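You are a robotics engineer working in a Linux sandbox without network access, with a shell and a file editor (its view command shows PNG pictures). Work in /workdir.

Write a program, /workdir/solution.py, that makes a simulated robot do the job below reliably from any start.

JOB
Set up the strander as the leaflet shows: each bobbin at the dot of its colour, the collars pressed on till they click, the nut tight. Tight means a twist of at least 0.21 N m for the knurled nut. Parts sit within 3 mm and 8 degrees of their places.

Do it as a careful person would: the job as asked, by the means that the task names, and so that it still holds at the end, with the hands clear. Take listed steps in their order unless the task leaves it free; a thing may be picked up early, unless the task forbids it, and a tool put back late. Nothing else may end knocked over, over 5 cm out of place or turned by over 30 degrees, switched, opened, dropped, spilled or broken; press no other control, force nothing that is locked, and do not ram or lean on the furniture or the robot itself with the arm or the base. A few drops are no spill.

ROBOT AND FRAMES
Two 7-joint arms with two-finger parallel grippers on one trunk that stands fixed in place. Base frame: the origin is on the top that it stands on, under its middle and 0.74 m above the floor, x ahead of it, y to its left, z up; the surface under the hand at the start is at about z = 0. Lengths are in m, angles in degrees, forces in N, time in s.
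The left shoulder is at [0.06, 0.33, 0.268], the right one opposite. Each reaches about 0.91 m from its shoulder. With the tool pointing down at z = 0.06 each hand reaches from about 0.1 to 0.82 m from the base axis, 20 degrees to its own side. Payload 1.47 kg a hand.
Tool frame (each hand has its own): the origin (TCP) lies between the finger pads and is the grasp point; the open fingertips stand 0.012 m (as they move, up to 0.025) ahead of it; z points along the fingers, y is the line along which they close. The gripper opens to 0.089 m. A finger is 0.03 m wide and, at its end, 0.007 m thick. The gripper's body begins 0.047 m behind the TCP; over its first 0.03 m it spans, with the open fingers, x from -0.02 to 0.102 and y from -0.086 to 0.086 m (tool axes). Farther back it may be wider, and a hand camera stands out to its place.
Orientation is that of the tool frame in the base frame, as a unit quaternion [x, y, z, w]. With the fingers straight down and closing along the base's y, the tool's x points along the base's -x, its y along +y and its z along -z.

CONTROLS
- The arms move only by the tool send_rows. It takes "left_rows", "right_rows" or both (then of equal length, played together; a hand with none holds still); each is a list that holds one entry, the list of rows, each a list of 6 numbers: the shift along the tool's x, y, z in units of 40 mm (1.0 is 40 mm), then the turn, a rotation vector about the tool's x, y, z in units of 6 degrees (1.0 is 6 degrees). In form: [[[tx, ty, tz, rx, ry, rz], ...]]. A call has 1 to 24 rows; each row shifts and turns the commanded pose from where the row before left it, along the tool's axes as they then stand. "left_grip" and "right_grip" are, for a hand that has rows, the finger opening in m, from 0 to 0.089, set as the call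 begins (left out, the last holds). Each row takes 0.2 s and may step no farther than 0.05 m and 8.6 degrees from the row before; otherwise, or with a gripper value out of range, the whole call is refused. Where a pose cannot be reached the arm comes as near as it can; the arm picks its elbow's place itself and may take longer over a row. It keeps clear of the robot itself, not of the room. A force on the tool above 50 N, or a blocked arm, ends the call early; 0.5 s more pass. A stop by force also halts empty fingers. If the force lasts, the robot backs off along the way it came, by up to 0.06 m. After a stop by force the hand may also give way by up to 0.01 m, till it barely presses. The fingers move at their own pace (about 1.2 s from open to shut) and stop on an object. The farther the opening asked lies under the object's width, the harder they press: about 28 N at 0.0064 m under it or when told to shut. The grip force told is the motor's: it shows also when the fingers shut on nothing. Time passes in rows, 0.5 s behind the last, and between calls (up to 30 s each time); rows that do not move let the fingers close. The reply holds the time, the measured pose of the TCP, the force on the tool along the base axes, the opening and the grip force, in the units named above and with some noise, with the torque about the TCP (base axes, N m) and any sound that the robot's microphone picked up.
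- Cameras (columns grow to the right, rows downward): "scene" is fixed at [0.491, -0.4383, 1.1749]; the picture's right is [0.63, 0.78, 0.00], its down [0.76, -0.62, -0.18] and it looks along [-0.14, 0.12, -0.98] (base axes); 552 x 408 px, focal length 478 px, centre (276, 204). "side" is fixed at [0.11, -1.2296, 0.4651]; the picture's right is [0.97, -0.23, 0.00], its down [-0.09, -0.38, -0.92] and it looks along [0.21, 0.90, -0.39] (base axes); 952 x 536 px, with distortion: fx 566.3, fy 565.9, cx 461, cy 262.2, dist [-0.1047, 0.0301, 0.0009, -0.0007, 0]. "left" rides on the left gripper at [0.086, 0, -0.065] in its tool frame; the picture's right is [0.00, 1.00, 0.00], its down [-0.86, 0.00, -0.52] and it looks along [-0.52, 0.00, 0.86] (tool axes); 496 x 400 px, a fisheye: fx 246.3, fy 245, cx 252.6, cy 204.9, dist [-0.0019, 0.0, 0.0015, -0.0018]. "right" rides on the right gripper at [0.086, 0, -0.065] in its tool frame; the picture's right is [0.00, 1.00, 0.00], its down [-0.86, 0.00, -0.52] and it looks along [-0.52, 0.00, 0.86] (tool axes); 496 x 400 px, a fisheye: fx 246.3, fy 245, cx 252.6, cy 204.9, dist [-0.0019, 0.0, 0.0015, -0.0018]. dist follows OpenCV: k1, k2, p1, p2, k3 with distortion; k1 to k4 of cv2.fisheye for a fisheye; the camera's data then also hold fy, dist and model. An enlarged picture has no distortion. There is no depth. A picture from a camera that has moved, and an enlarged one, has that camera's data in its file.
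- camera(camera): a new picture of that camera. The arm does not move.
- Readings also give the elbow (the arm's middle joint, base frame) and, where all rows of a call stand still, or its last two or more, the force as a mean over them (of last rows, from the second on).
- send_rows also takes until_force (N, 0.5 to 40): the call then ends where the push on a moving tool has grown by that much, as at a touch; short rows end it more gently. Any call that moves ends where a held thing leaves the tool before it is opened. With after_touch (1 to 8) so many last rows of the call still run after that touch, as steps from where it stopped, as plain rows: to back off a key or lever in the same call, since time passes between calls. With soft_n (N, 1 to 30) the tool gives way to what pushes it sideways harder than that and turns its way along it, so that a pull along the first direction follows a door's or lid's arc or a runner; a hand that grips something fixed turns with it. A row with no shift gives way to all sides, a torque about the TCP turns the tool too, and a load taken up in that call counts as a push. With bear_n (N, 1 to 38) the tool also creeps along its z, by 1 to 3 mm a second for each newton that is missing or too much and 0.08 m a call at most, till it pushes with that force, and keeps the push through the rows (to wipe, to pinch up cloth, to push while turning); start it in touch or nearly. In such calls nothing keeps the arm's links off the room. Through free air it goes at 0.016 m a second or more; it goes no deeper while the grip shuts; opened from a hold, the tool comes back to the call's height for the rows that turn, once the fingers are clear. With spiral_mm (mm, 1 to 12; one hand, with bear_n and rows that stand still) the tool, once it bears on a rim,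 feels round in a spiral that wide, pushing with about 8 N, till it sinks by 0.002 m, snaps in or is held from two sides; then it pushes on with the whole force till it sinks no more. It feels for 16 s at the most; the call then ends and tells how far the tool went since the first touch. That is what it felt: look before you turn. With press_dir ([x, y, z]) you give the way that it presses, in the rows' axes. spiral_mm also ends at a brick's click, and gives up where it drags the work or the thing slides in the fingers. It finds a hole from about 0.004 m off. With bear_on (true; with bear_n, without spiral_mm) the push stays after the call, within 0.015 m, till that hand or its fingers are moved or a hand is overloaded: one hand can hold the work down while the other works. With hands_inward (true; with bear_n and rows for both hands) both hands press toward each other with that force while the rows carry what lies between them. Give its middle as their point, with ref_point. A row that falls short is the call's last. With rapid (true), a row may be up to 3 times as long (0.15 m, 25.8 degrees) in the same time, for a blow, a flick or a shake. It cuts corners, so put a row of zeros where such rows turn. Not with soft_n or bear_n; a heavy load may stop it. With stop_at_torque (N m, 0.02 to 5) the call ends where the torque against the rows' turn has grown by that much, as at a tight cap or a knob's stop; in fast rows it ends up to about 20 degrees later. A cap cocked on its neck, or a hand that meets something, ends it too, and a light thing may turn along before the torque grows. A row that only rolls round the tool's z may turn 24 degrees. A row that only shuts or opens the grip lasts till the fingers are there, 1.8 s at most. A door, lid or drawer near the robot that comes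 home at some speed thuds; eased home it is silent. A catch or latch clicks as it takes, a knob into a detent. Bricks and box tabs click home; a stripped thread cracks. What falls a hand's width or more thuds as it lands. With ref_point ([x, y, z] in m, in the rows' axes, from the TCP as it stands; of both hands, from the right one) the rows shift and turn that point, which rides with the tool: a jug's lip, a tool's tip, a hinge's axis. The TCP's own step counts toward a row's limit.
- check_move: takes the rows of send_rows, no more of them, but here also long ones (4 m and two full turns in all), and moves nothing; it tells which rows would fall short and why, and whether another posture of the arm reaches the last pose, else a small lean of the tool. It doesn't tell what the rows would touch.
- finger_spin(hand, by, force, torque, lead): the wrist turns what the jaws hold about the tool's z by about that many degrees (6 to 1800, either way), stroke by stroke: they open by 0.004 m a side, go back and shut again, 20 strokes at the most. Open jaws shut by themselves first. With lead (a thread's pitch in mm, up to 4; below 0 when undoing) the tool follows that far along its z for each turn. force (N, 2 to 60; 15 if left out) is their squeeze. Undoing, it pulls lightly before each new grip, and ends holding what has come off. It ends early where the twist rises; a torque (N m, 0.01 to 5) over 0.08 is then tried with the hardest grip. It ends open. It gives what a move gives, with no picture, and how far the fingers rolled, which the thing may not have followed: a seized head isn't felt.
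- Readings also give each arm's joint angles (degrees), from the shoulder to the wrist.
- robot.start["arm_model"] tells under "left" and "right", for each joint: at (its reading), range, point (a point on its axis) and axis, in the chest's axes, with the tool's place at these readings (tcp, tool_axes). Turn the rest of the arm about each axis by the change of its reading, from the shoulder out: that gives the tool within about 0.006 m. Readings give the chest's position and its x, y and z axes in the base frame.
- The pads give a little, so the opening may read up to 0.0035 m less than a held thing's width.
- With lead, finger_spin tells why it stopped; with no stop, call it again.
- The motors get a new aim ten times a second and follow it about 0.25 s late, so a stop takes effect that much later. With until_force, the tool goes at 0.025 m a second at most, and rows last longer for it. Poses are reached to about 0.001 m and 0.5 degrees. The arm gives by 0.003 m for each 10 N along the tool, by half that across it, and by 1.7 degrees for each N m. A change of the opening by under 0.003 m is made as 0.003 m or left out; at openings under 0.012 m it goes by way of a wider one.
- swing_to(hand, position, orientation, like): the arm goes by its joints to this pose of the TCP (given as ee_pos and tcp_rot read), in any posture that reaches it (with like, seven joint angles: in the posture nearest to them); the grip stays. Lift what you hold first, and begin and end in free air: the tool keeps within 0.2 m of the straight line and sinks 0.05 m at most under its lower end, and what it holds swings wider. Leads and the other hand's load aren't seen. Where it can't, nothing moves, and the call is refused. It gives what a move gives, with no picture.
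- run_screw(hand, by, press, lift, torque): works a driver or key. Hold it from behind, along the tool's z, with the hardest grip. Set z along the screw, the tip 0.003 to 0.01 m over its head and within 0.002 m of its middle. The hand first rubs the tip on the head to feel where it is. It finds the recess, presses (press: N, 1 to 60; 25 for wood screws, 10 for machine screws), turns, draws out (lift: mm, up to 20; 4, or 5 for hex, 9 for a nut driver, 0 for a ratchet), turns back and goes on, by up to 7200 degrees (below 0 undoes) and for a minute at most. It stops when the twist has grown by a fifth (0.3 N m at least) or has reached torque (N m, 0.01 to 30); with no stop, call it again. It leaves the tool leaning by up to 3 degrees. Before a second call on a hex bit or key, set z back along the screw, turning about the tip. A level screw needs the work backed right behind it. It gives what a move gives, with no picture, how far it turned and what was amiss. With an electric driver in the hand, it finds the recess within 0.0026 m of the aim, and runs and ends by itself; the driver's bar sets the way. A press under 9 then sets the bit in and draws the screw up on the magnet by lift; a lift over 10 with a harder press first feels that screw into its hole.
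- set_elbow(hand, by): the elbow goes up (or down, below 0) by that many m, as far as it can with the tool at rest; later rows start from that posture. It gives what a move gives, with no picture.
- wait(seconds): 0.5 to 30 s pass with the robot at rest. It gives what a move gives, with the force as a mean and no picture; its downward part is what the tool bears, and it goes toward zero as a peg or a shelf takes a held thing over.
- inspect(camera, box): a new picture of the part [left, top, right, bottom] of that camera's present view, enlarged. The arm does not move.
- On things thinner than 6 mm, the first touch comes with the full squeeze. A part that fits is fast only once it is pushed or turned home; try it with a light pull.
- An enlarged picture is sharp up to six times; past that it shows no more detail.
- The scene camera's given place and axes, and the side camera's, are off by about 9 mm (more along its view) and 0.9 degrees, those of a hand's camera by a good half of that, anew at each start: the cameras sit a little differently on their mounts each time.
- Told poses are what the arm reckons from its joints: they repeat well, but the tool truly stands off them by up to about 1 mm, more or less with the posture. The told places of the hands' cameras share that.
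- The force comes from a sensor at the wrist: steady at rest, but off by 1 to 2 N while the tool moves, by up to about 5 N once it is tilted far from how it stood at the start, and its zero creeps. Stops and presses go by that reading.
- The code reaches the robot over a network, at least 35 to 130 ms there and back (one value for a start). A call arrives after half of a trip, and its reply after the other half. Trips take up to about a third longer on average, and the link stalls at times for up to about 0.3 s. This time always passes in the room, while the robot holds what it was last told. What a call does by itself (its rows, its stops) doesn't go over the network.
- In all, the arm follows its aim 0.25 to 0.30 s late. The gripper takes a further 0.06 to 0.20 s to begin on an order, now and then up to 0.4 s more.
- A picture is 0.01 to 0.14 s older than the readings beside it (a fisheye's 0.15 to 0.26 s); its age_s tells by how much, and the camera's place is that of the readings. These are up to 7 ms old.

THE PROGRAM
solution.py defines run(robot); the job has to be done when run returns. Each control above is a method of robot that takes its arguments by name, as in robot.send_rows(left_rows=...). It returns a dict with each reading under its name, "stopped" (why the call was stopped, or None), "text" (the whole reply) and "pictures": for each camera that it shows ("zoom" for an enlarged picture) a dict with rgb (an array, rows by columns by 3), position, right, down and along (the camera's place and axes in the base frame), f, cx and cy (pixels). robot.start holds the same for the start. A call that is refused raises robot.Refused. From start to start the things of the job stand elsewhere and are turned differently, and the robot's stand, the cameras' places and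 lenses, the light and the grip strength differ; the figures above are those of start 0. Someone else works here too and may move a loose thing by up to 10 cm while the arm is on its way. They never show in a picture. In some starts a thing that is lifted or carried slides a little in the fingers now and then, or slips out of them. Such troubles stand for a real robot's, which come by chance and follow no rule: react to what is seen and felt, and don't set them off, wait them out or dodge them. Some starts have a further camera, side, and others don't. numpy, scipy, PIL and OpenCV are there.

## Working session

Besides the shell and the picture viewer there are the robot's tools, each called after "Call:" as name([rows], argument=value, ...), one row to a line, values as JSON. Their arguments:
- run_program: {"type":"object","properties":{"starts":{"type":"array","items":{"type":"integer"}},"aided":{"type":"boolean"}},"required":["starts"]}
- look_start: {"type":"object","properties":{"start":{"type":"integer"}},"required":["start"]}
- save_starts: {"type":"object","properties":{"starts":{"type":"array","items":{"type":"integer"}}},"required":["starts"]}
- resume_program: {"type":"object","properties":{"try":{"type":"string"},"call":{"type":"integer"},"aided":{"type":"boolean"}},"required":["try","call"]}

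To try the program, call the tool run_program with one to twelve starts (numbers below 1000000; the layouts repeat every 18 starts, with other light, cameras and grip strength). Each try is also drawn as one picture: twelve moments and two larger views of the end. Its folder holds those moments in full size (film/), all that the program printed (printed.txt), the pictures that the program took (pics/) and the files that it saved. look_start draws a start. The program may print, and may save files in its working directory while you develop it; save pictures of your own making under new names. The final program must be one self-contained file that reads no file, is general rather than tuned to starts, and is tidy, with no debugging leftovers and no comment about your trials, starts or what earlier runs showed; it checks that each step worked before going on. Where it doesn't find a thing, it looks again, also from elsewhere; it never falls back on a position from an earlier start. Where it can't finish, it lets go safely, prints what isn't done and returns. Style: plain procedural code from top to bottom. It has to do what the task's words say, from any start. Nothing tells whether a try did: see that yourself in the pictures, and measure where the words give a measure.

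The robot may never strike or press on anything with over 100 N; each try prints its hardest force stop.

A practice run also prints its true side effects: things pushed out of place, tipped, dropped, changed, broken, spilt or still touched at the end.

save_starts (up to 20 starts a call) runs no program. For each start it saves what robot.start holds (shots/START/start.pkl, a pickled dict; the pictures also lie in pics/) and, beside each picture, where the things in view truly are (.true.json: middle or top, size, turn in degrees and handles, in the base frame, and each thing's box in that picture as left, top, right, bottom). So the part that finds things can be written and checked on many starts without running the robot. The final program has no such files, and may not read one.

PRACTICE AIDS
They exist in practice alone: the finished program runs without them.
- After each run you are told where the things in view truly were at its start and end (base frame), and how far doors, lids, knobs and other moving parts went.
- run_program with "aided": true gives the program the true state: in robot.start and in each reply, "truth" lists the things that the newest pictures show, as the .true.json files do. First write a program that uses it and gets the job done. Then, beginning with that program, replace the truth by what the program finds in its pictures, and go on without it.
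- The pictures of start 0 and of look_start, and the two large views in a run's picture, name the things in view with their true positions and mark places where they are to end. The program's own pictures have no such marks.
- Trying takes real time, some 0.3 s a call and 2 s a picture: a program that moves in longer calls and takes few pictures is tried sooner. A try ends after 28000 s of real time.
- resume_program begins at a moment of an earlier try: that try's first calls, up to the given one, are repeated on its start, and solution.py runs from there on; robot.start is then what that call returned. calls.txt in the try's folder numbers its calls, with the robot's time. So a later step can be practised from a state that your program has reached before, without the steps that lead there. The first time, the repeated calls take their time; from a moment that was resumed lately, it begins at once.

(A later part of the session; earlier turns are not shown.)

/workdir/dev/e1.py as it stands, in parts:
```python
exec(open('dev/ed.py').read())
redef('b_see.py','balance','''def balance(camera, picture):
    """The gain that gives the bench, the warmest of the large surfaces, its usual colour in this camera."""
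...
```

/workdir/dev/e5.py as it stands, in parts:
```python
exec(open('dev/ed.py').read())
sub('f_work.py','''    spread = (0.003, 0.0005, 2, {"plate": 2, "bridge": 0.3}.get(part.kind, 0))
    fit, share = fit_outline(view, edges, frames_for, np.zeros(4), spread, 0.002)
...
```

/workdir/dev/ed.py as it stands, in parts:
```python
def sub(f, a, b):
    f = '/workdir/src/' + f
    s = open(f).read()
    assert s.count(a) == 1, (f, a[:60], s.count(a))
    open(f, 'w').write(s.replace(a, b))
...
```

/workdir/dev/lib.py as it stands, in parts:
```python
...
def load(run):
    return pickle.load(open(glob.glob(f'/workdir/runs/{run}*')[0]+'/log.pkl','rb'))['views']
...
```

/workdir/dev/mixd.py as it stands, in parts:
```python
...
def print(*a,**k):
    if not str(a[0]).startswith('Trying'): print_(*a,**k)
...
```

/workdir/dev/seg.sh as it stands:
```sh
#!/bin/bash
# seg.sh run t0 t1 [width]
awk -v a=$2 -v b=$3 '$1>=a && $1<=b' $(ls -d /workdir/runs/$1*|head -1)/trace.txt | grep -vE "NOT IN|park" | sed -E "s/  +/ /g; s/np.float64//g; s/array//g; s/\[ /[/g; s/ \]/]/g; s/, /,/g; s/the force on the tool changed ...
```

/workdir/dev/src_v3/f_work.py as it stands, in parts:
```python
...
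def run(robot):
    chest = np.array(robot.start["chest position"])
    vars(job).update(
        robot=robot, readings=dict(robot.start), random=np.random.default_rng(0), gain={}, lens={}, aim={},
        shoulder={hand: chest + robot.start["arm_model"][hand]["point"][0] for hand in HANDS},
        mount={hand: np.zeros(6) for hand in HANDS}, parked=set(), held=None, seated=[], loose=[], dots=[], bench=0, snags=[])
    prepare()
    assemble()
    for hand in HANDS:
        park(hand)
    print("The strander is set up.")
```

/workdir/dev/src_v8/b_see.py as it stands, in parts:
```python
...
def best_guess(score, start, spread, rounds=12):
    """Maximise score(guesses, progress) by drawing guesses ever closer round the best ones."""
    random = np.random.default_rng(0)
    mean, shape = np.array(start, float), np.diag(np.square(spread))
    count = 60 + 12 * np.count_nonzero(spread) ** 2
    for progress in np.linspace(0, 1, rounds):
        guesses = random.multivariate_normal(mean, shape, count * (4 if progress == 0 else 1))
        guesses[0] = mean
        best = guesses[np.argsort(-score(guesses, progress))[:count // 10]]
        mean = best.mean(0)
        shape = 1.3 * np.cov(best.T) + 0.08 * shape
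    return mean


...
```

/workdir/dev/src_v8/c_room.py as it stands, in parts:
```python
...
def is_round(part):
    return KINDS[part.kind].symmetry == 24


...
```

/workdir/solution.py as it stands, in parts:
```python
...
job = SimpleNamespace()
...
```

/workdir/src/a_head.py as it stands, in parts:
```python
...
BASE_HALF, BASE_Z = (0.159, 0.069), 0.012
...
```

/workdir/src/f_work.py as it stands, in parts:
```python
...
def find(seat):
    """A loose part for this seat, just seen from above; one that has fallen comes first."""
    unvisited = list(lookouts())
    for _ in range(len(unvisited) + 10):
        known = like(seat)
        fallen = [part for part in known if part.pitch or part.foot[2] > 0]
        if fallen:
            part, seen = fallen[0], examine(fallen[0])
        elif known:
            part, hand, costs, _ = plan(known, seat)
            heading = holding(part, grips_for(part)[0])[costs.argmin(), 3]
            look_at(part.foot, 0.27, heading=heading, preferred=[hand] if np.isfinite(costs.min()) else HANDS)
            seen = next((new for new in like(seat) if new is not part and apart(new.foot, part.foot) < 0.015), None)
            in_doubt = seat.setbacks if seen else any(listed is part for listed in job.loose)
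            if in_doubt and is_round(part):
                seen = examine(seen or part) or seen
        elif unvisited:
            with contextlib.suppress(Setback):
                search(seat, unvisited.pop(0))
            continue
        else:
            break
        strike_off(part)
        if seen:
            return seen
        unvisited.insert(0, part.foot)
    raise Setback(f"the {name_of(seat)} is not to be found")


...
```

```bash
cd /workdir; cat runs/047_start365/printed.txt; grep -n "state" runs/047_start365/trace.txt; tail -60 runs/047_start365/trace.txt | cut -c1-260
```

```text
Trying again: the left hand falls short.
Trying again: the left hand was stopped in row 2 (left hand): the held thing left the tool; the commanded pose is now the measured one.
py", line 1763, in assemble
    mount(seat)
    ~~~~~^^^^^^
  File "solution.py", line 1845, in g
    r = f(*a, **k)
  File "solution.py", line 1873, in mount
    return _mount(seat)
  File "solution.py", line 1698, in mount
    hand = fill(seat)
  File "solution.py", line 1681, in fill
    part = find(seat)
  File "solution.py", line 1845, in g
    r = f(*a, **k)
  File "solution.py", line 1360, in find
    part, seen = fallen[0], examine(fallen[0])
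                            ~~~~~~~^^^^^^^^^^^
  File "solution.py", line 1189, in examine
    sureness, seen = pose_in(close_up(hand, middle, radius), part)
                     ~~~~~~~^^^^^^^^^^^^^^^^^^^^^^^^^^^^^^^^^^^^^^
  File "solution.py", line 1845, in g
    r = f(*a, **k)
  File "solution.py", line 658, in pose_in
    rough = [fit_pose(view, new_part(part.kind, foot, yaw, part.colour, pitch), 0.002)
             ~~~~~~~~^^^^^^^^^^^^^^^^^^^^^^^^^^^^^^^^^^^^^^^^^^^^^^^^^^^^^^^^^^^^^^^^^
  File "solution.py", line 1894, in fit_pose
    r = _fit_pose(*a); _L['fit'] = (None, round(float(r[0]), 2)); return r
  File "solution.py", line 635, in fit_pose
    edges, start = whole_outline(part.kind, (view.position - origin) @ axes), np.r_[part.foot, part.yaw]
                   ~~~~~~~~~~~~~^^^^^^^^^^^^^^^^^^^^^^^^^^^^^^^^^^^^^^^^^^^^
  File "solution.py", line 312, in whole_outline
    underside = (min(radius, shape.barrels[0][0]), shape.height - z)
                             ~~~~~~~~~~~~~^^^
IndexError: list index out of range

real 1036 s, robot 1359 s
90: 132.3 ---- state 1 red bobbin
130: 174.2 ---- state 2 blue bobbin
180: 239.9 ---- state 3 yellow bobbin
222: 283.6 ---- state 4 green bobbin
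263: 325.1 ---- state 5 brown bobbin
303: 365.9 ---- state 6 brown bobbin
362: 434.6 ---- state 7 white bobbin
410: 501.1 ---- state 8 collar
471: 582.0 ---- state 9 collar
543: 683.6 ---- state 10 collar
602: 751.9 ---- state 11 collar
662: 827.1 ---- state 12 collar
723: 899.3 ---- state 13 collar
787: 983.6 ---- state 14 plate
843:1056.1 ---- state 15 nut
899:1262.7 ---- state 16 bridge
962:1347.1 ---- state 17 bridge
1286.1 lower 0.3 mm
1289.3    send_ r 13 {'bear_n': 5, 'press_dir': [-0.0, -0.002, 1.0]} [  0.1552   0.0979   0.0396 165.2952   0.    ] F [0.6, -4.3, 6.7] w 0.0 J [54, 15, 22, 135, -11, 31, -80] 
1290.2    send_ r 2  [  0.1549   0.0979   0.0871 165.2954  -0.0843] F [0.7, -0.5, 0.0] w 0.0 J [52, 8, 25, 134, -5, 39, -84] 
1291.0    send_ r 1  [  0.1548   0.0984   0.0892 165.2948  -0.1576] F [0.6, -0.8, 0.1] w 0.0 J [52, 8, 25, 134, -5, 40, -84] 
1291.0 slide_out 
1291.0 plan ('bridge', array([0.1532, 0.1092, 0.    ]), 'left', 'cost 0.0', array([0., 0.]), 'to', array([0.3256, 0.0497, 0.185 ]))
1295.2    send_ r 16  [  0.4183  -0.0839   0.2003 100.3006  -0.1468] F [0.7, -0.6, -0.1] w 0.0 J [29, -5, 5, 127, 0, 58, -66] 
1298.7    send_ r 15  [ 0.4842 -0.3946  0.2308 35.0572 -0.1036] F [0.5, -1.0, -0.1] w 0.0 J [6, -8, -14, 125, -2, 63, -42] 
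1302.3    send_ r 15  [  0.3219  -0.6619   0.3001 -29.7967   0.1697] F [0.7, -0.7, 0.1] w 0.0 J [-17, -13, -31, 117, -7, 74, -16] 
1305.8    send_ r 15  [  0.0226  -0.7458   0.3638 264.811    0.4713] F [0.4, -0.9, 0.1] w 0.0 J [-38, -19, -47, 107, -14, 86, 12] 
1306.9    set_e r  {'by': 0.15} [  0.0226  -0.746    0.3637 264.8101   0.5632] F [0.5, -0.4, -0.3] w 0.0 J [-51, -16, -37, 107, -9, 85, 8] ['right hand out of reach, approached as far as the arm can: row 1']
1307.7    send_ r 1  [  0.0226  -0.746    0.3638 264.8101   0.5632] F [0.8, -0.5, -0.1] w 0.0 J [-51, -16, -37, 107, -9, 85, 8] 
1308.4    send_ r 1  [  0.0243  -0.7481   0.3597 265.0566  -0.3168] F [0.9, -0.5, -0.1] w 0.0 J [-51, -14, -38, 107, -9, 85, 8] 
1308.4 park right
1312.9    send_ l 19  [ 0.3227  0.5679  0.3092 39.2616  0.0461] F [1.1, -0.4, -1.3] w 0.0 J [-33, -25, -7, 127, -4, 77, 0] 
1317.2    send_ l 19  [  0.3378   0.2613   0.2505 -19.6974  -0.0588] F [1.3, -0.3, -1.6] w 0.0 J [-3, -39, 14, 146, 9, 73, -15] 
1318.1    set_e l  {'by': 0.15} [  0.3379   0.2618   0.2506 -19.4522  -0.1516] F [1.2, -0.2, -1.1] w 0.0 J [-3, -39, 14, 146, 9, 73, -15] ['left hand out of reach, approached as far as the arm can: row 1']
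1323.0    send_ l 18  [  0.1457   0.1245   0.1967 -75.2984  -0.3006] F [1.0, -0.2, -1.6] w 0.0 J [34, -59, 28, 161, 25, 76, -32] 
1324.2    set_e l  {'by': 0.15} [  0.146    0.1243   0.1968 -75.2979  -0.1607] F [0.9, -0.4, -1.3] w 0.0 J [55, -53, 11, 162, 9, 71, -17] ['left hand out of reach, approached as far as the arm can: row 1']
1324.9    send_ l 1  [  0.1461   0.1244   0.1948 -75.2979  -0.1607] F [1.1, -0.4, -1.2] w 0.0 J [55, -53, 11, 163, 10, 71, -17] 
1325.7    send_ l 1  [  0.1488   0.1249   0.1955 -74.7947  -0.1607] F [1.3, -0.5, -1.4] w 0.0 J [54, -53, 11, 162, 9, 71, -17] 
1326.7   picture 81 camera left
1326.7 look_at (array([0.1532, 0.1092, 0.    ]), 2)
1326.7 find ('bridge', array([0.1562, 0.1011, 0.    ]), 0)
1326.7 plan ('bridge', array([0.1562, 0.1011, 0.    ]), 'left', 'cost 0.7', array([0., 0.]), 'to', array([0.3256, 0.0497, 0.185 ]))
1326.7 park right
1328.9    send_ l 1 {'left_grip': 0.052} [  0.1487   0.1248   0.1955 -74.7947  -0.1607] F [1.0, -0.2, -1.1] w 0.0521 J [54, -53, 11, 162, 9, 71, -17] 
1330.3    send_ l 4  [  0.156    0.1015   0.1432 -80.5059  -0.1884] F [1.2, -0.4, -1.3] w 0.0521 J [55, -42, 12, 166, 10, 56, -22] 
1331.2    set_e l  {'by': 0.15} [  0.1561   0.1013   0.1432 -80.5062  -0.1009] F [1.2, -0.3, -1.1] w 0.0521 J [55, -42, 12, 166, 10, 56, -22] ['left hand out of reach, approached as far as the arm can: row 1']
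1332.2    send_ l 2  [  0.1561   0.1017   0.0915 -80.5059  -0.1884] F [0.7, -0.4, -1.1] w 0.0521 J [56, -33, 14, 171, 12, 42, -22] 
1333.2   picture 82 inspect left
1333.2 measure ('bridge', array([-0.6,  0.3,  0. ]), np.float64(-80.5), 1.0)
1334.2    send_ l 1  [  0.1561   0.1012   0.0914 -80.5062  -0.1009] F [1.1, -0.2, -1.1] w 0.0521 J [56, -33, 14, 171, 12, 42, -22] 
1337.8    send_ l 14 {'until_force': 6} [  0.1551   0.1013   0.027  -80.5062  -0.1009] F [1.0, -0.3, -1.0] w 0.0521 J [55, -15, 16, 173, 12, 22, -21] 
1339.4    send_ l 1 {'left_grip': 0.034} [  0.155    0.1015   0.027  -80.5062  -0.1009] F [1.3, 0.1, -0.8] w 0.0395 J [55, -15, 16, 173, 12, 22, -21] 
1340.5    send_ l 2  [  0.1553   0.1018   0.0919 -80.5064   0.0134] F [1.0, -0.1, -0.9] w 0.0339 J [56, -34, 15, 171, 12, 42, -21] ['stopped in row 2 (left hand): the held thing left the tool; the commanded pose is now the measured one']
1340.5 SETBACK in take the left hand was stopped in row 2 (left hand): the held thing left the tool; the commanded pose is now the measured one
1340.5 SETBACK in mount the left hand was stopped in row 2 (left hand): the held thing left the tool; the commanded pose is now the measured one
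1341.6    send_ l 1 {'left_grip': 0.052} [  0.1552   0.1018   0.0918 -80.5064  -0.0741] F [1.3, -0.2, -1.0] w 0.0521 J [56, -34, 15, 171, 12, 42, -21] 
1341.6 park right
1343.4    send_ l 5  [  0.1555   0.1024   0.2635 -80.5062   0.1009] F [1.0, -0.3, -1.2] w 0.0521 J [54, -48, 10, 149, 8, 79, -21] 
1344.4    send_ l 2  [  0.1559   0.0992   0.2637 -75.0464  -0.0698] F [1.0, -0.4, -1.2] w 0.0521 J [52, -48, 11, 149, 8, 79, -17] 
1345.3    set_e l  {'by': 0.15} [  0.1559   0.0993   0.2636 -75.0463   0.0211] F [1.3, -0.5, -1.2] w 0.0521 J [52, -48, 11, 149, 8, 79, -17] ['left hand out of reach, approached as far as the arm can: row 1']
1346.1    send_ l 1  [  0.1559   0.0993   0.2636 -75.0463   0.0211] F [1.0, -0.3, -1.1] w 0.0521 J [52, -48, 11, 149, 8, 79, -17] 
1347.1   picture 83 camera left
1347.1 look_at (array([0.1552, 0.1016, 0.    ]), 2)
1347.1 recover 
1347.1 ---- state 17 bridge
1347.1 park right
1348.8    send_ l 1  [  0.1561   0.0997   0.2694 -75.0463   0.0211] F [1.2, -0.6, -1.1] w 0.0521 J [52, -48, 11, 148, 8, 80, -17] 
1351.6    send_ l 11  [  0.3346   0.0173   0.3271 -75.2071  -0.0699] F [1.2, -0.3, -1.1] w 0.0521 J [44, -12, 5, 114, 1, 79, -27] 
1352.3    send_ l 1  [  0.3346   0.0171   0.3273 -75.0466  -0.1396] F [1.2, -0.2, -1.1] w 0.0521 J [44, -12, 5, 114, 1, 79, -27] 
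1353.4   picture 84 inspect left
1353.4 measure ('bridge', None, None, 0.33)
1353.4 is_seated ('bridge', False)
1353.4 park right
1356.6    send_ l 11  [  0.1573   0.0773   0.1645 -89.8379  -0.1621] F [1.2, -0.4, -1.1] w 0.0521 J [57, -38, 12, 160, 9, 57, -28] 
1357.5    set_e l  {'by': 0.15} [  0.1573   0.0774   0.1645 -89.8379  -0.0812] F [1.2, -0.4, -1.3] w 0.0521 J [57, -38, 12, 160, 9, 58, -28] ['left hand out of reach, approached as far as the arm can: row 1']
1358.2    send_ l 1  [  0.1574   0.077    0.1461 -89.8377  -0.2432] F [1.2, -0.4, -1.2] w 0.0521 J [57, -35, 13, 162, 9, 54, -28] 
1359.3   picture 85 inspect left
```

```bash
cd /workdir; python3 - <<'E'
import pickle,numpy as np
s=pickle.load(open('runs/047_start365/state17.pkl','rb'))
for p in s['loose']: print(p.kind, repr(p.foot[2]), p.foot, p.yaw,p.pitch)
s=pickle.load(open('runs/047_start365/state16.pkl','rb'))
for p in s['loose']: print(p.kind, repr(p.foot[2]), p.foot, p.yaw,p.pitch)
print(s['strander'], s['shoulder'])
E
sed -n 895,930p runs/047_start365/trace.txt | cut -c1-240; cat dev/ed.py
```

```text
bridge np.float64(8.34363539464654e-21) [1.57368650e-01 1.00767036e-01 8.34363539e-21] -83.34437289244708 0
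die np.float64(0.0) [ 0.16762801 -0.3002007   0.        ] 0.0 0
bridge np.float64(0.0) [0.16312801 0.0462993  0.        ] -80.68537597880535 0
die np.float64(0.0) [ 0.16762801 -0.3002007   0.        ] 0.0 0
namespace(centre=array([0.32560718, 0.04974877, 0.        ]), yaw=np.float64(89.92418997088835), shift={'left': array([0., 0., 0.]), 'right': array([-0.00051212, -0.00016818,  0.        ])}) {'left': array([0.0601, 0.3301, 0.2679]), 'right': array([ 0.0601, -0.3299,  0.2679])}
1262.7 is_seated ('nut', np.True_)
1262.7 tighten 
1262.7 mount ==== DONE nut
1262.7 recover 
1262.7 ---- state 16 bridge
1262.7 plan ('bridge', array([0.1631, 0.0463, 0.    ]), 'right', 'cost 8.3', array([195., -10.]), 'to', array([0.3256, 0.0497, 0.185 ]))
1262.7 park left
1265.8    send_ r 10  [ 0.2483  0.0486  0.2074 51.1824  0.31  ] F [0.5, -0.5, -0.1] w 0.0417 J [35, -9, 28, 129, 5, 59, 9] 
1268.3    send_ r 10  [  0.1704   0.0324   0.1964 120.0978   0.0151] F [1.0, -0.6, -0.2] w 0.0417 J [47, -17, 25, 138, 8, 57, -54] 
1269.1    send_ r 1  [  0.1706   0.0327   0.1954 119.9986  -0.0419] F [0.9, -0.5, -0.1] w 0.0417 J [47, -17, 25, 138, 8, 57, -54] 
1270.2   picture 80 camera right
1270.2 look_at (array([0.1631, 0.0463, 0.    ]), 2)
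1270.2 find ('bridge', array([0.1628, 0.0499, 0.    ]), 0)
1270.2 plan ('bridge', array([0.1628, 0.0499, 0.    ]), 'left', 'cost inf', array([  0., -42.]), 'to', array([0.3256, 0.0497, 0.185 ]))
1270.2 park left
1279.9    send_ r 1 {'right_grip': 0.0} [  0.1707   0.0327   0.1955 119.9986  -0.0419] F [0.8, -0.5, -0.1] w 0.0 J [47, -17, 25, 138, 8, 57, -54] 
1282.3    send_ r 8  [  0.1639   0.0393   0.1041 165.2954  -0.099 ] F [0.8, -0.3, 0.3] w 0.0 J [51, -5, 23, 145, 3, 40, -93] 
1283.1    send_ r 1  [  0.1643   0.0391   0.0887 165.2954  -0.099 ] F [0.9, -0.4, 0.2] w 0.0 J [51, -3, 23, 146, 2, 37, -92] 
1283.8    send_ r 1  [  0.1641   0.0389   0.059  165.1816   0.    ] F [0.7, -1.1, 0.4] w 0.0 J [51, 2, 23, 147, -2, 31, -90] 
1286.1    send_ r 9 {'until_force': 5, 'soft_n': 2} [  0.1643   0.0389   0.0396 165.2952   0.0147] F [0.7, -1.1, 0.7] w 0.0 J [51, 6, 23, 147, -5, 28, -87] ["stopped in row 9 (right hand): the force on the tool changed by as much as was ask
1286.1 lower 0.3 mm
1289.3    send_ r 13 {'bear_n': 5, 'press_dir': [-0.0, -0.002, 1.0]} [  0.1552   0.0979   0.0396 165.2952   0.    ] F [0.6, -4.3, 6.7] w 0.0 J [54, 15, 22, 135, -11, 31, -80] 
1290.2    send_ r 2  [  0.1549   0.0979   0.0871 165.2954  -0.0843] F [0.7, -0.5, 0.0] w 0.0 J [52, 8, 25, 134, -5, 39, -84] 
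1291.0    send_ r 1  [  0.1548   0.0984   0.0892 165.2948  -0.1576] F [0.6, -0.8, 0.1] w 0.0 J [52, 8, 25, 134, -5, 40, -84] 
1291.0 slide_out 
1291.0 plan ('bridge', array([0.1532, 0.1092, 0.    ]), 'left', 'cost 0.0', array([0., 0.]), 'to', array([0.3256, 0.0497, 0.185 ]))
1295.2    send_ r 16  [  0.4183  -0.0839   0.2003 100.3006  -0.1468] F [0.7, -0.6, -0.1] w 0.0 J [29, -5, 5, 127, 0, 58, -66] 
1298.7    send_ r 15  [ 0.4842 -0.3946  0.2308 35.0572 -0.1036] F [0.5, -1.0, -0.1] w 0.0 J [6, -8, -14, 125, -2, 63, -42] 
1302.3    send_ r 15  [  0.3219  -0.6619   0.3001 -29.7967   0.1697] F [0.7, -0.7, 0.1] w 0.0 J [-17, -13, -31, 117, -7, 74, -16] 
1305.8    send_ r 15  [  0.0226  -0.7458   0.3638 264.811    0.4713] F [0.4, -0.9, 0.1] w 0.0 J [-38, -19, -47, 107, -14, 86, 12] 
1306.9    set_e r  {'by': 0.15} [  0.0226  -0.746    0.3637 264.8101   0.5632] F [0.5, -0.4, -0.3] w 0.0 J [-51, -16, -37, 107, -9, 85, 8] ['right hand out of reach, approached as far as the arm can: row 1']
1307.7    send_ r 1  [  0.0226  -0.746    0.3638 264.8101   0.5632] F [0.8, -0.5, -0.1] w 0.0 J [-51, -16, -37, 107, -9, 85, 8] 
1308.4    send_ r 1  [  0.0243  -0.7481   0.3597 265.0566  -0.3168] F [0.9, -0.5, -0.1] w 0.0 J [-51, -14, -38, 107, -9, 85, 8] 
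1308.4 park right
1312.9    send_ l 19  [ 0.3227  0.5679  0.3092 39.2616  0.0461] F [1.1, -0.4, -1.3] w 0.0 J [-33, -25, -7, 127, -4, 77, 0] 
1317.2    send_ l 19  [  0.3378   0.2613   0.2505 -19.6974  -0.0588] F [1.3, -0.3, -1.6] w 0.0 J [-3, -39, 14, 146, 9, 73, -15] 
def sub(f, a, b):
    f = '/workdir/src/' + f
    s = open(f).read()
    assert s.count(a) == 1, (f, a[:60], s.count(a))
    open(f, 'w').write(s.replace(a, b))
def redef(f, name, new):
    """replace a whole top-level function"""
    import re
    f = '/workdir/src/' + f
    s = open(f).read()
    m = re.search(r'^def %s\(.*?(?=\n\n\n|\n*\Z)' % name, s, re.S | re.M)
    assert m, name
    s = s[:m.start()] + new.strip('\n') + s[m.end():]
    open(f, 'w').write(s.replace('\n\n\n\n\n\n', '\n\n\n'))
```

```bash
cd /workdir; for d in runs/*_start*; do n=${d##*start}; n=${n%%_*}; if [[ $n =~ ^[0-9]+$ ]] && [ $((n % 18)) = 5 ] && [ -f $d/trace.txt ]; then echo $d; grep -E "plan \('bridge|slide_out" $d/trace.txt | cut -c1-170; fi; done; dev/seg.sh 047_start365 325 366 220
```

```text
runs/019_start5
1322.3 plan ('bridge', array([0.1647, 0.0479, 0.    ]), 'right', 'cost 15.7', array([195., -10.]), 'to', array([ 0.25, -0.2 ,  0.  ]))
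1329.3 plan ('bridge', array([ 0.1633,  0.0507, -0.    ]), 'left', 'cost 16.0', array([15., 10.]), 'to', array([ 0.25, -0.2 ,  0.  ]))
1391.5 plan ('bridge', array([ 0.25, -0.2 ,  0.  ]), 'right', 'cost 0.0', array([180.,   0.]), 'to', array([0.324 , 0.0502, 0.185 ]))
1429.5 plan ('bridge', array([ 0.2515, -0.2001, -0.    ]), 'right', 'cost 0.0', array([0., 0.]), 'to', array([0.324 , 0.0502, 0.185 ]))
runs/020_start5
runs/021_start5
runs/045_start311
1423.7 plan ('bridge', array([0.1626, 0.0464, 0.    ]), 'right', 'cost 8.3', array([195., -10.]), 'to', array([0.3255, 0.0503, 0.185 ]))
1429.4 plan ('bridge', array([0.1636, 0.0509, 0.    ]), 'right', 'cost 8.3', array([195., -10.]), 'to', array([0.3255, 0.0503, 0.185 ]))
runs/047_start365
1262.7 plan ('bridge', array([0.1631, 0.0463, 0.    ]), 'right', 'cost 8.3', array([195., -10.]), 'to', array([0.3256, 0.0497, 0.185 ]))
1270.2 plan ('bridge', array([0.1628, 0.0499, 0.    ]), 'left', 'cost inf', array([  0., -42.]), 'to', array([0.3256, 0.0497, 0.185 ]))
1291.0 slide_out 
1291.0 plan ('bridge', array([0.1532, 0.1092, 0.    ]), 'left', 'cost 0.0', array([0., 0.]), 'to', array([0.3256, 0.0497, 0.185 ]))
1326.7 plan ('bridge', array([0.1562, 0.1011, 0.    ]), 'left', 'cost 0.7', array([0., 0.]), 'to', array([0.3256, 0.0497, 0.185 ]))
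 325.1 picture 31 inspect left
 325.1 measure ('bobbin',([1.4,1. ,0.8]),(15.0),0.94)
 325.1 is_seated ('green bobbin',np.True_)
 325.1 mount ==== DONE green bobbin
 325.1 recover 
 325.1 ---- state 5 brown bobbin
 326.3 send_ l 1 [0.4141 0.0505 0.1731 30.3805 0.4219] F [0.0,-0.1,-0.4] w 0.0619 
 329.6 send_ l 14 [0.4473 0.3004 0.2632 30.269 0.3619] F [-0.3,-0.3,-0.3] w 0.0619 
 330.4 send_ l 1 [0.4475 0.2999 0.2632 30.2694 0.3918] F [-0.1,-0.3,-0.2] w 0.0619 
 331.4 picture 32 camera left
 331.4 look_at (([0.4459,0.2996,0.]),11)
 331.4 strays_in ('brown bobbin',[])
 335.9 send_ l 16 [0.5013 0.0648 0.2618 22.6268 5.0562] F [-0.2,-0.5,-0.1] w 0.0619 
 339.5 send_ l 15 [0.4029 -0.211 0.2596 15.1342 10.2098] F [0.6,-0.4,-0.3] w 0.0619 
 340.3 send_ l 1 [0.4022 -0.2113 0.2595 14.9972 10.0728] F [0.4,-0.5,-0.4] w 0.0619 
 341.3 picture 33 camera left
 341.3 look_at (([0.4453,-0.2004,0.]),11)
 341.3 strays_in ('brown bobbin',[])
 345.0 send_ l 10 [0.2206 -0.1872 0.259 15.0934 -9.8153] F [-0.2,0.0,-0.6] w 0.0619 
 345.8 send_ l 1 [0.2205 -0.1874 0.2588 15.0821 -9.9135] F [-0.2,-0.1,-0.6] w 0.0619 
 346.8 picture 34 camera left
 346.8 look_at (([0.1753,-0.2001,0.]),11)
 346.8 strays_in ('brown bobbin',[])
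 351.7 send_ l 17 [0.3001 0.1023 0.2619 14.968 -5.1078] F [-0.3,-0.1,-0.7] w 0.0619 
 352.6 set_e l {'by': 0.15} [0.3002 0.1018 0.2618 14.9629 -5.0929] F [0.1,0.0,-0.5] w 0.0619 ['left hand out of reach,approached as far as the arm can: row 1']
 356.3 send_ l 16 [0.1772 0.301 0.2629 14.8183 -0.2272] F [-0.1,0.1,-0.3] w 0.0619 
 357.1 send_ l 1 [0.1774 0.301 0.2632 14.8183 -0.2272] F [0.0,-0.1,-0.3] w 0.0619 
 358.1 picture 35 camera left
 358.1 look_at (([0.1759,0.2999,0.]),12)
 358.1 plan ('brown bobbin',([0.1504,0.4364,0.]),'left','cost 5.3',([45.,-20.]),'to',([0.3695,0.1255,0.04]))
 361.4 send_ l 8 [0.1385 0.4253 0.2596 45.0285 -0.1936] F [0.1,0.1,-0.6] w 0.0619 
 362.7 set_e l {'by': 0.15} [0.1388 0.425 0.2595 44.922 -0.3177] F [0.0,0.1,-0.5] w 0.0619 ['left hand out of reach,approached as far as the arm can: row 1']
 363.7 send_ l 2 [0.1389 0.4251 0.2118 45.0283 -0.2555] F [0.0,0.0,-0.4] w 0.0619 ["left hand out of reach,approached as far as the arm can: row 2 (row 2: the arm would meet the robot's body; short by 0.016 m and 0.0 deg
 364.4 send_ l 1 [0.1388 0.425 0.2102 45.0283 -0.2555] F [0.1,0.2,-0.3] w 0.0619 ["left hand out of reach,approached as far as the arm can: row 1 (row 1: the arm would meet the robot's body; short by 0.015 m and 0.0 degr
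 365.2 send_ l 1 [0.1388 0.425 0.2103 45.0283 -0.2555] F [0.0,0.1,-0.3] w 0.0619 ["left hand out of reach,approached as far as the arm can: row 1 (row 1: the arm would meet the robot's body; short by 0.014 m and 0.0 degr
 365.9 send_ l 1 [0.1388 0.425 0.2103 45.0283 -0.2555] F [0.2,-0.1,-0.4] w 0.0619 ["left hand out of reach,approached as far as the arm can: row 1 (row 1: the arm would meet the robot's body; short by 0.015 m and 0.0 deg
 365.9 SETBACK in look_at the left hand falls short
 365.9 SETBACK in find the left hand falls short
 365.9 SETBACK in mount the left hand falls short
 365.9 recover 
 365.9 ---- state 6 brown bobbin
```

```bash
cd /workdir; cp -r src dev/src_v9; python3 - <<'E'
exec(open('dev/ed.py').read())
sub('b_see.py', """        shape = 1.3 * np.cov(best.T) + 0.08 * shape
    return mean
""", """        shape = 1.3 * np.cov(best.T) + 0.08 * shape
    return np.where(np.array(spread) > 0, mean, start)
""")
sub('f_work.py', "fallen = [part for part in known if part.pitch or part.foot[2] > 0]",
    "fallen = [part for part in known if part.pitch or (is_round(part) and part.foot[2] > BASE_Z / 2)]")
E
grep -n "foot\[2\]" src/*.py; grep -n "mishaps" src/*.py; cat dev/build.sh; grep -n "truth\|true\|collar" runs/047_start372/printed.txt | head; ls runs/047_start372/film; grep -n "state" runs/047_start372/trace.txt
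```

```text
src/c_room.py:30:    shape, z = KINDS[part.kind], part.foot[2]
src/c_room.py:268:        image, points, _ = flatten(view, part.foot, part.foot[2] + 0.006, 0.042, 0.001)
src/c_room.py:294:    image, points, _ = flatten(view, part.foot, part.foot[2] + radius, radius + 0.018, step)
src/c_room.py:297:    middle = np.r_[points[odd >= odd.max() - 0.02].mean(0)[:2], part.foot[2]]
src/f_work.py:143:        fallen = [part for part in known if part.pitch or (is_round(part) and part.foot[2] > BASE_Z / 2)]
src/f_work.py:386:    return fit is not None and apart(fit, part.foot) < 0.0025 and abs(fit[2] - part.foot[2]) < 0.0025
src/f_work.py:455:    nut.foot[2] -= THREAD_TRAVEL
src/f_work.py:550:            except job.mishaps as mishap:
src/f_work.py:561:    with contextlib.suppress(*job.mishaps):
src/f_work.py:571:        except job.mishaps:
src/f_work.py:572:            with contextlib.suppress(*job.mishaps):
src/f_work.py:579:        robot=robot, mishaps=(Setback, robot.Refused), readings=dict(robot.start), random=np.random.default_rng(0),
src/f_work.py:587:    except (*job.mishaps, ValueError, cv2.error) as mishap:
#!/bin/bash
# usage: build.sh out file... ; joins with two blank lines
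out=$1; shift
python3 - "$out" "$@" <<'PY'
import sys
open(sys.argv[1],'w').write('\n\n\n'.join(open(f).read().strip('\n') for f in sys.argv[2:])+'\n')
compile(open(sys.argv[1]).read(),sys.argv[1],'exec')
PY
1:Trying again: the fingers missed the collar.
2:Trying again: the collar is not to be found.
3:Trying again: the collar is not to be found.
4:Trying again: the collar is not to be found.
5:Trying again: the collar is not to be found.
6:Trying again: the collar is not to be found.
7:Trying again: the collar is not to be found.
8:Trying again: the collar is not to be found.
9:Trying again: the collar is not to be found.
10:Giving up: the collar is not to be found. Not done: collar, plate, nut, bridge, die.
00_0s.png
01_101s.png
02_246s.png
03_744s.png
04_1139s.png
05_1739s.png
06_2368s.png
07_2912s.png
08_3581s.png
09_4879s.png
10_5996s.png
11_7206s.png
95: 149.8 ---- state 1 red bobbin
148: 221.3 ---- state 2 blue bobbin
187: 258.8 ---- state 3 yellow bobbin
228: 303.1 ---- state 4 green bobbin
267: 341.0 ---- state 5 brown bobbin
321: 407.8 ---- state 6 white bobbin
372: 474.9 ---- state 7 collar
428: 534.1 ---- state 8 collar
486: 593.1 ---- state 9 collar
540: 644.3 ---- state 10 collar
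563: 664.0 ---- state 11 collar
637: 750.5 ---- state 12 collar
742: 849.7 ---- state 13 collar
1189:1560.1 ---- state 14 collar
1736:2466.8 ---- state 15 collar
2202:3205.7 ---- state 16 collar
2559:3775.8 ---- state 17 collar
3022:4528.0 ---- state 18 collar
3393:5084.3 ---- state 19 collar
3876:5816.1 ---- state 20 collar
4383:6648.5 ---- state 21 collar
```

View /workdir/runs/047_start372/film.png

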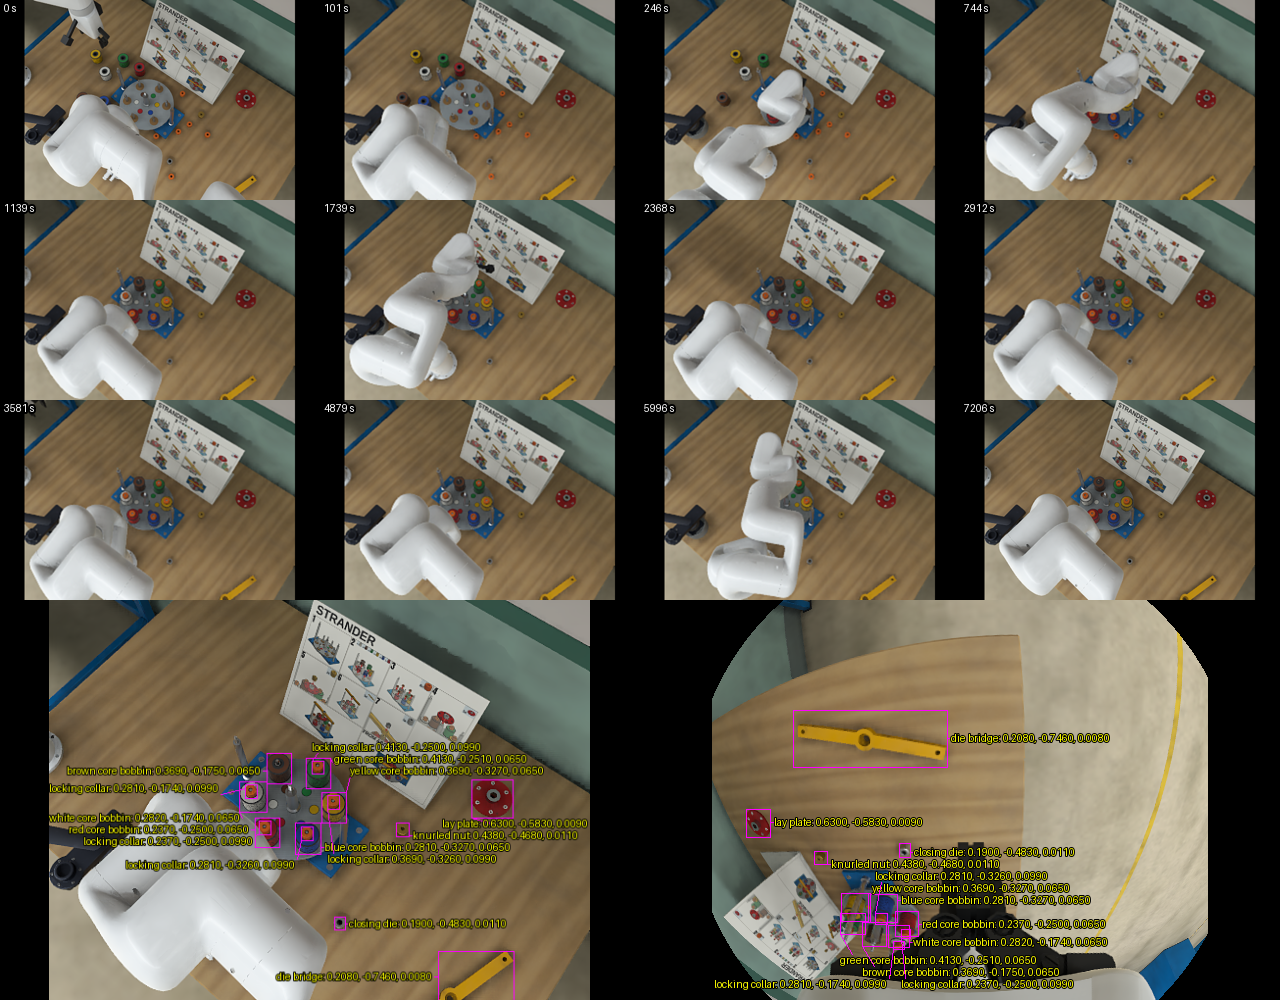

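```bash
cd /workdir; dev/seg.sh 047_start372 644 700 200; python3 - <<'E'
import pickle,numpy as np
for n in (9,10,11,12,13):
    s=pickle.load(open('runs/047_start372/state%02d.pkl'%n,'rb'))
    print(n,[(p.kind,p.foot[:2].round(3).tolist()) for p in s['loose']])
print(s['strander'],s['leaflet'])
E
```

```text
 644.3 send_ r 1 [0.2805 -0.3272 0.1523 -15.0605 0.] F [0.4,-0.3,0.0] w 0.0 
 644.3 press_home 
 644.3 mount ==== DONE collar
 644.3 recover 
 644.3 ---- state 10 collar
 644.3 plan ('collar',([0.47 ,-0.3435,0.]),'right','cost 1.9',([210.,0.]),'to',([0.3695,-0.3272,0.091]))
 647.5 send_ r 10 [0.3312 -0.3291 0.1763 -75.0463 -0.0909] F [0.6,-0.1,-0.5] w 0.0 
 649.9 send_ r 9 [0.4822 -0.3325 0.1949 224.7721 0.4237] F [0.6,-0.3,-0.6] w 0.0 
 650.7 send_ r 1 [0.4818 -0.3324 0.195 224.922 0.3177] F [0.5,-0.3,-0.6] w 0.0 
 651.7 picture 52 camera right
 651.7 look_at (([0.47 ,-0.3435,0.]),7)
 651.7 find ('collar',([0.4702,-0.3436,0.]),0)
 651.7 plan ('collar',([0.4702,-0.3436,0.]),'right','cost 1.9',([210.,0.]),'to',([0.3695,-0.3272,0.091]))
 654.0 send_ r 1 {'right_grip': 0.034} [0.4818 -0.3324 0.1949 225.0279 0.3175] F [0.4,-0.2,-0.7] w 0.0341 
 655.4 send_ r 4 [0.4704 -0.3434 0.1276 209.7964 -0.0295] F [0.6,-0.2,-0.7] w 0.0341 
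 656.2 send_ r 1 [0.4698 -0.3437 0.0935 209.7965 0.1403] F [0.4,0.2,-0.8] w 0.0341 
 657.2 picture 53 inspect right
 657.2 measure ('collar',([0.3,1.6,0.]),(0.0),0.92)
 658.2 send_ r 1 [0.4705 -0.343 0.0938 209.9072 0.0591] F [0.4,0.0,-0.5] w 0.0341 
 661.6 send_ r 14 {'until_force': 6} [0.4701 -0.3428 0.0288 209.9072 0.1403] F [0.6,0.0,-0.6] w 0.0341 
 662.8 send_ r 1 {'right_grip': 0.016} [0.4701 -0.3428 0.0287 209.9072 0.1403] F [0.7,-0.2,-0.6] w 0.016 
 664.0 send_ r 1 {'right_grip': 0.034} [0.4701 -0.3428 0.0286 209.9072 0.1403] F [0.7,-0.1,-0.8] w 0.0341 
 664.0 SETBACK in take the fingers missed the collar
 664.0 SETBACK in mount the fingers missed the collar
 664.0 recover 
 664.0 ---- state 11 collar
 665.6 send_ r 4 [0.4703 -0.342 0.1546 209.9072 0.0591] F [0.3,-0.4,-0.9] w 0.0341 
 668.0 send_ r 9 [0.3452 -0.3511 0.2428 225.0282 0.1058] F [0.8,-0.3,-1.3] w 0.0341 
 669.1 set_e r {'by': 0.15} [0.3457 -0.3512 0.2434 224.9224 0.2556] F [0.6,-0.2,-0.7] w 0.0341 ['right hand out of reach,approached as far as the arm can: row 1']
 669.9 send_ r 1 [0.3448 -0.351 0.2343 224.9224 0.2556] F [0.5,-0.2,-0.5] w 0.0341 
 671.0 picture 54 inspect right
 671.0 measure ('collar',None,None,0.41)
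 671.0 is_seated ('collar',False)
 671.0 plan ('collar',([0.4705,-0.342 ,0.]),'right','cost 2.2',([150.,0.]),'to',([0.3695,-0.3272,0.091]))
 672.5 send_ r 1 [0.3451 -0.3511 0.2437 224.9224 0.2556] F [0.5,-0.3,-1.0] w 0.0341 
 675.9 send_ r 14 [0.4344 -0.3555 0.2215 -45.0283 0.0258] F [0.2,0.2,-0.5] w 0.0341 
 679.1 send_ r 13 [0.4796 -0.3569 0.2089 44.7734 -0.3427] F [0.5,-0.2,-0.7] w 0.0341 
 682.3 send_ r 13 [0.4818 -0.3541 0.1954 134.8218 -0.0881] F [0.4,-0.3,-0.7] w 0.0341 
 683.1 send_ r 1 [0.4818 -0.354 0.1943 134.6101 -0.1326] F [0.6,-0.3,-0.5] w 0.0341 
 684.1 picture 55 camera right
 684.1 look_at (([0.4705,-0.342 ,0.]),6)
 684.1 plan ('collar',([0.316,-0.435,0.]),'right','cost 7.5',([105.,10.]),'to',([0.3695,-0.3272,0.091]))
 687.8 send_ r 11 [0.3192 -0.4508 0.1954 104.7024 -0.1814] F [0.4,-0.1,-0.8] w 0.0341 
 689.1 set_e r {'by': 0.15} [0.3197 -0.4502 0.195 104.7021 -0.07] F [0.6,-0.3,-0.7] w 0.0341 ['right hand out of reach,approached as far as the arm can: row 1']
 689.8 send_ r 1 [0.3199 -0.4503 0.1954 104.7021 -0.1607] F [0.7,-0.3,-0.7] w 0.0341 
 690.9 picture 56 camera right
 690.9 look_at (([0.316,-0.435,0.]),6)
 694.9 send_ r 13 [0.4134 -0.4956 0.169 22.26 -0.3374] F [0.7,-0.2,-0.7] w 0.0341 
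 697.9 send_ r 12 [0.3265 -0.4557 0.1402 -60.2574 0.3132] F [0.5,-0.5,-0.8] w 0.0341 
 698.7 send_ r 1 [0.3261 -0.4549 0.1378 -60.1583 0.2141] F [0.6,-0.1,-0.9] w 0.0341 
 699.8 picture 57 inspect right
 699.8 pose_in ('collar','sure 0.66',([0.3158,-0.4352,0.]),0,0,'TRUE',[])
 699.8 find ('collar',([0.3158,-0.4352,0.]),0)
 699.8 plan ('collar',([0.3158,-0.4352,0.]),'right','cost 7.1',([105.,10.]),'to',([0.3695,-0.3272,0.091]))
9 [('die', [0.189, -0.486]), ('bridge', [0.215, -0.743]), ('collar', [0.319, -0.437]), ('collar', [0.373, -0.455]), ('collar', [0.47, -0.345]), ('nut', [0.438, -0.47]), ('collar', [0.24, -0.37])]
10 [('collar', [0.47, -0.344]), ('collar', [0.317, -0.435]), ('nut', [0.439, -0.469]), ('die', [0.189, -0.486]), ('bridge', [0.215, -0.743]), ('collar', [0.24, -0.37])]
11 [('plate', [0.628, -0.582]), ('collar', [0.471, -0.342]), ('nut', [0.439, -0.47]), ('collar', [0.317, -0.435]), ('die', [0.189, -0.486]), ('bridge', [0.215, -0.743]), ('collar', [0.24, -0.37])]
12 [('collar', [0.239, -0.372]), ('die', [0.189, -0.485]), ('nut', [0.438, -0.47]), ('plate', [0.628, -0.582]), ('bridge', [0.215, -0.743])]
13 [('nut', [0.441, -0.469]), ('die', [0.19, -0.485]), ('plate', [0.628, -0.582]), ('bridge', [0.215, -0.743])]
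namespace(centre=array([ 0.32575371, -0.25138561,  0.        ]), yaw=np.float64(89.96405294791137), shift={'right': array([0., 0., 0.]), 'left': array([-0.00102748,  0.00092135,  0.        ])}) namespace(foot=array([ 0.50802185, -0.27531235,  0.        ]), yaw=np.float64(2.116469165991134))
```

```bash
cd /workdir; python3 - <<'E'
exec(open('dev/ed.py').read())
sub('f_work.py', """        robot=robot, mishaps=(Setback, robot.Refused), readings=dict(robot.start), random=np.random.default_rng(0),
""", """        robot=robot, readings=dict(robot.start), random=np.random.default_rng(0),
        mishaps=(Setback, robot.Refused, ValueError, IndexError, cv2.error),
""")
sub('f_work.py', "    except (*job.mishaps, ValueError, cv2.error) as mishap:", "    except job.mishaps as mishap:")
E
dev/build.sh solution.py src/*.py; wc -l solution.py; export OMP_NUM_THREADS=1; nproc; sed -n 1,30p dev/mock.py; (time python3 dev/mock.py 5) 2>&1 | tail -8
```

```text
1807 solution.py
1
"""kinematic stand-in: real planning and motion code, perception and contact stubbed"""
exec(open('/workdir/dev/kin.py').read())
W=pickle.load(open('/workdir/dev/worlds.pkl','rb'))
def ik(h,q,g,ga,its=3):
    for it in range(its):
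        p,R,P,A=fk(h,q)
        e=np.r_[g-p,0.3*Rotation.from_matrix(ga@R.T).as_rotvec()]
        J=np.r_[np.cross(A,p-P).T,0.3*A.T]
        q=q+np.degrees(J.T@np.linalg.solve(J@J.T+1e-4*np.eye(6),e))
    return q
class Mock:
    class Refused(Exception): pass
    def __init__(s,start):
        s.start=start;s.q={h:np.array(start[h+'_joint angles'],float) for h in HANDS};s.w={h:0.089 for h in HANDS}
        s.aim={h:(np.array(start[h+'_ee_pos']),Rotation.from_quat(start[h+'_tcp_rot']).as_matrix()) for h in HANDS}
        s.t=0;s.gap=[];s.tag='start'
        s.g0={h:s.wallgap(h) for h in HANDS}
    def wallgap(s,h):
        p,R,P,A=fk(h,s.q[h]); m=P[3]+np.sign(job.shoulder[h][1])*A[3]*0.082
        return 0.467-(m-job.strander.centre)@level(job.wall_yaw)-0.045
    def reply(s,**k):
        r=dict(time_s=s.t,stopped=None,text='')
        for h in HANDS:
            r.update({h+'_ee_pos':s.aim[h][0],h+'_tcp_rot':Rotation.from_matrix(s.aim[h][1]).as_quat(),h+'_grip_width':s.w[h],
                      h+'_joint angles':s.q[h],h+'_elbow':fk(h,s.q[h])[2][3],h+'_ft_force':np.zeros(3)})
        return r|k
    def send_rows(s,**k):
        h='left' if 'left_rows' in k else 'right'
        if h+'_grip' in k: s.w[h]=k[h+'_grip']+(0.008 if sys._getframe(4).f_code.co_name=='grasp' and k[h+'_grip']<s.w[h] and sys._getframe(4).f_locals.get('stance') is not None else 0)
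        for row in k[h+'_rows'][0]:
5 5 wall None start gap 0.647 least 0.422 ('left', 'plate', array([ 36.,  56.,  23.,  68., -22.,  60.,  21.])) 27s

real	0m28.021s
user	0m25.503s
sys	0m2.060s
```

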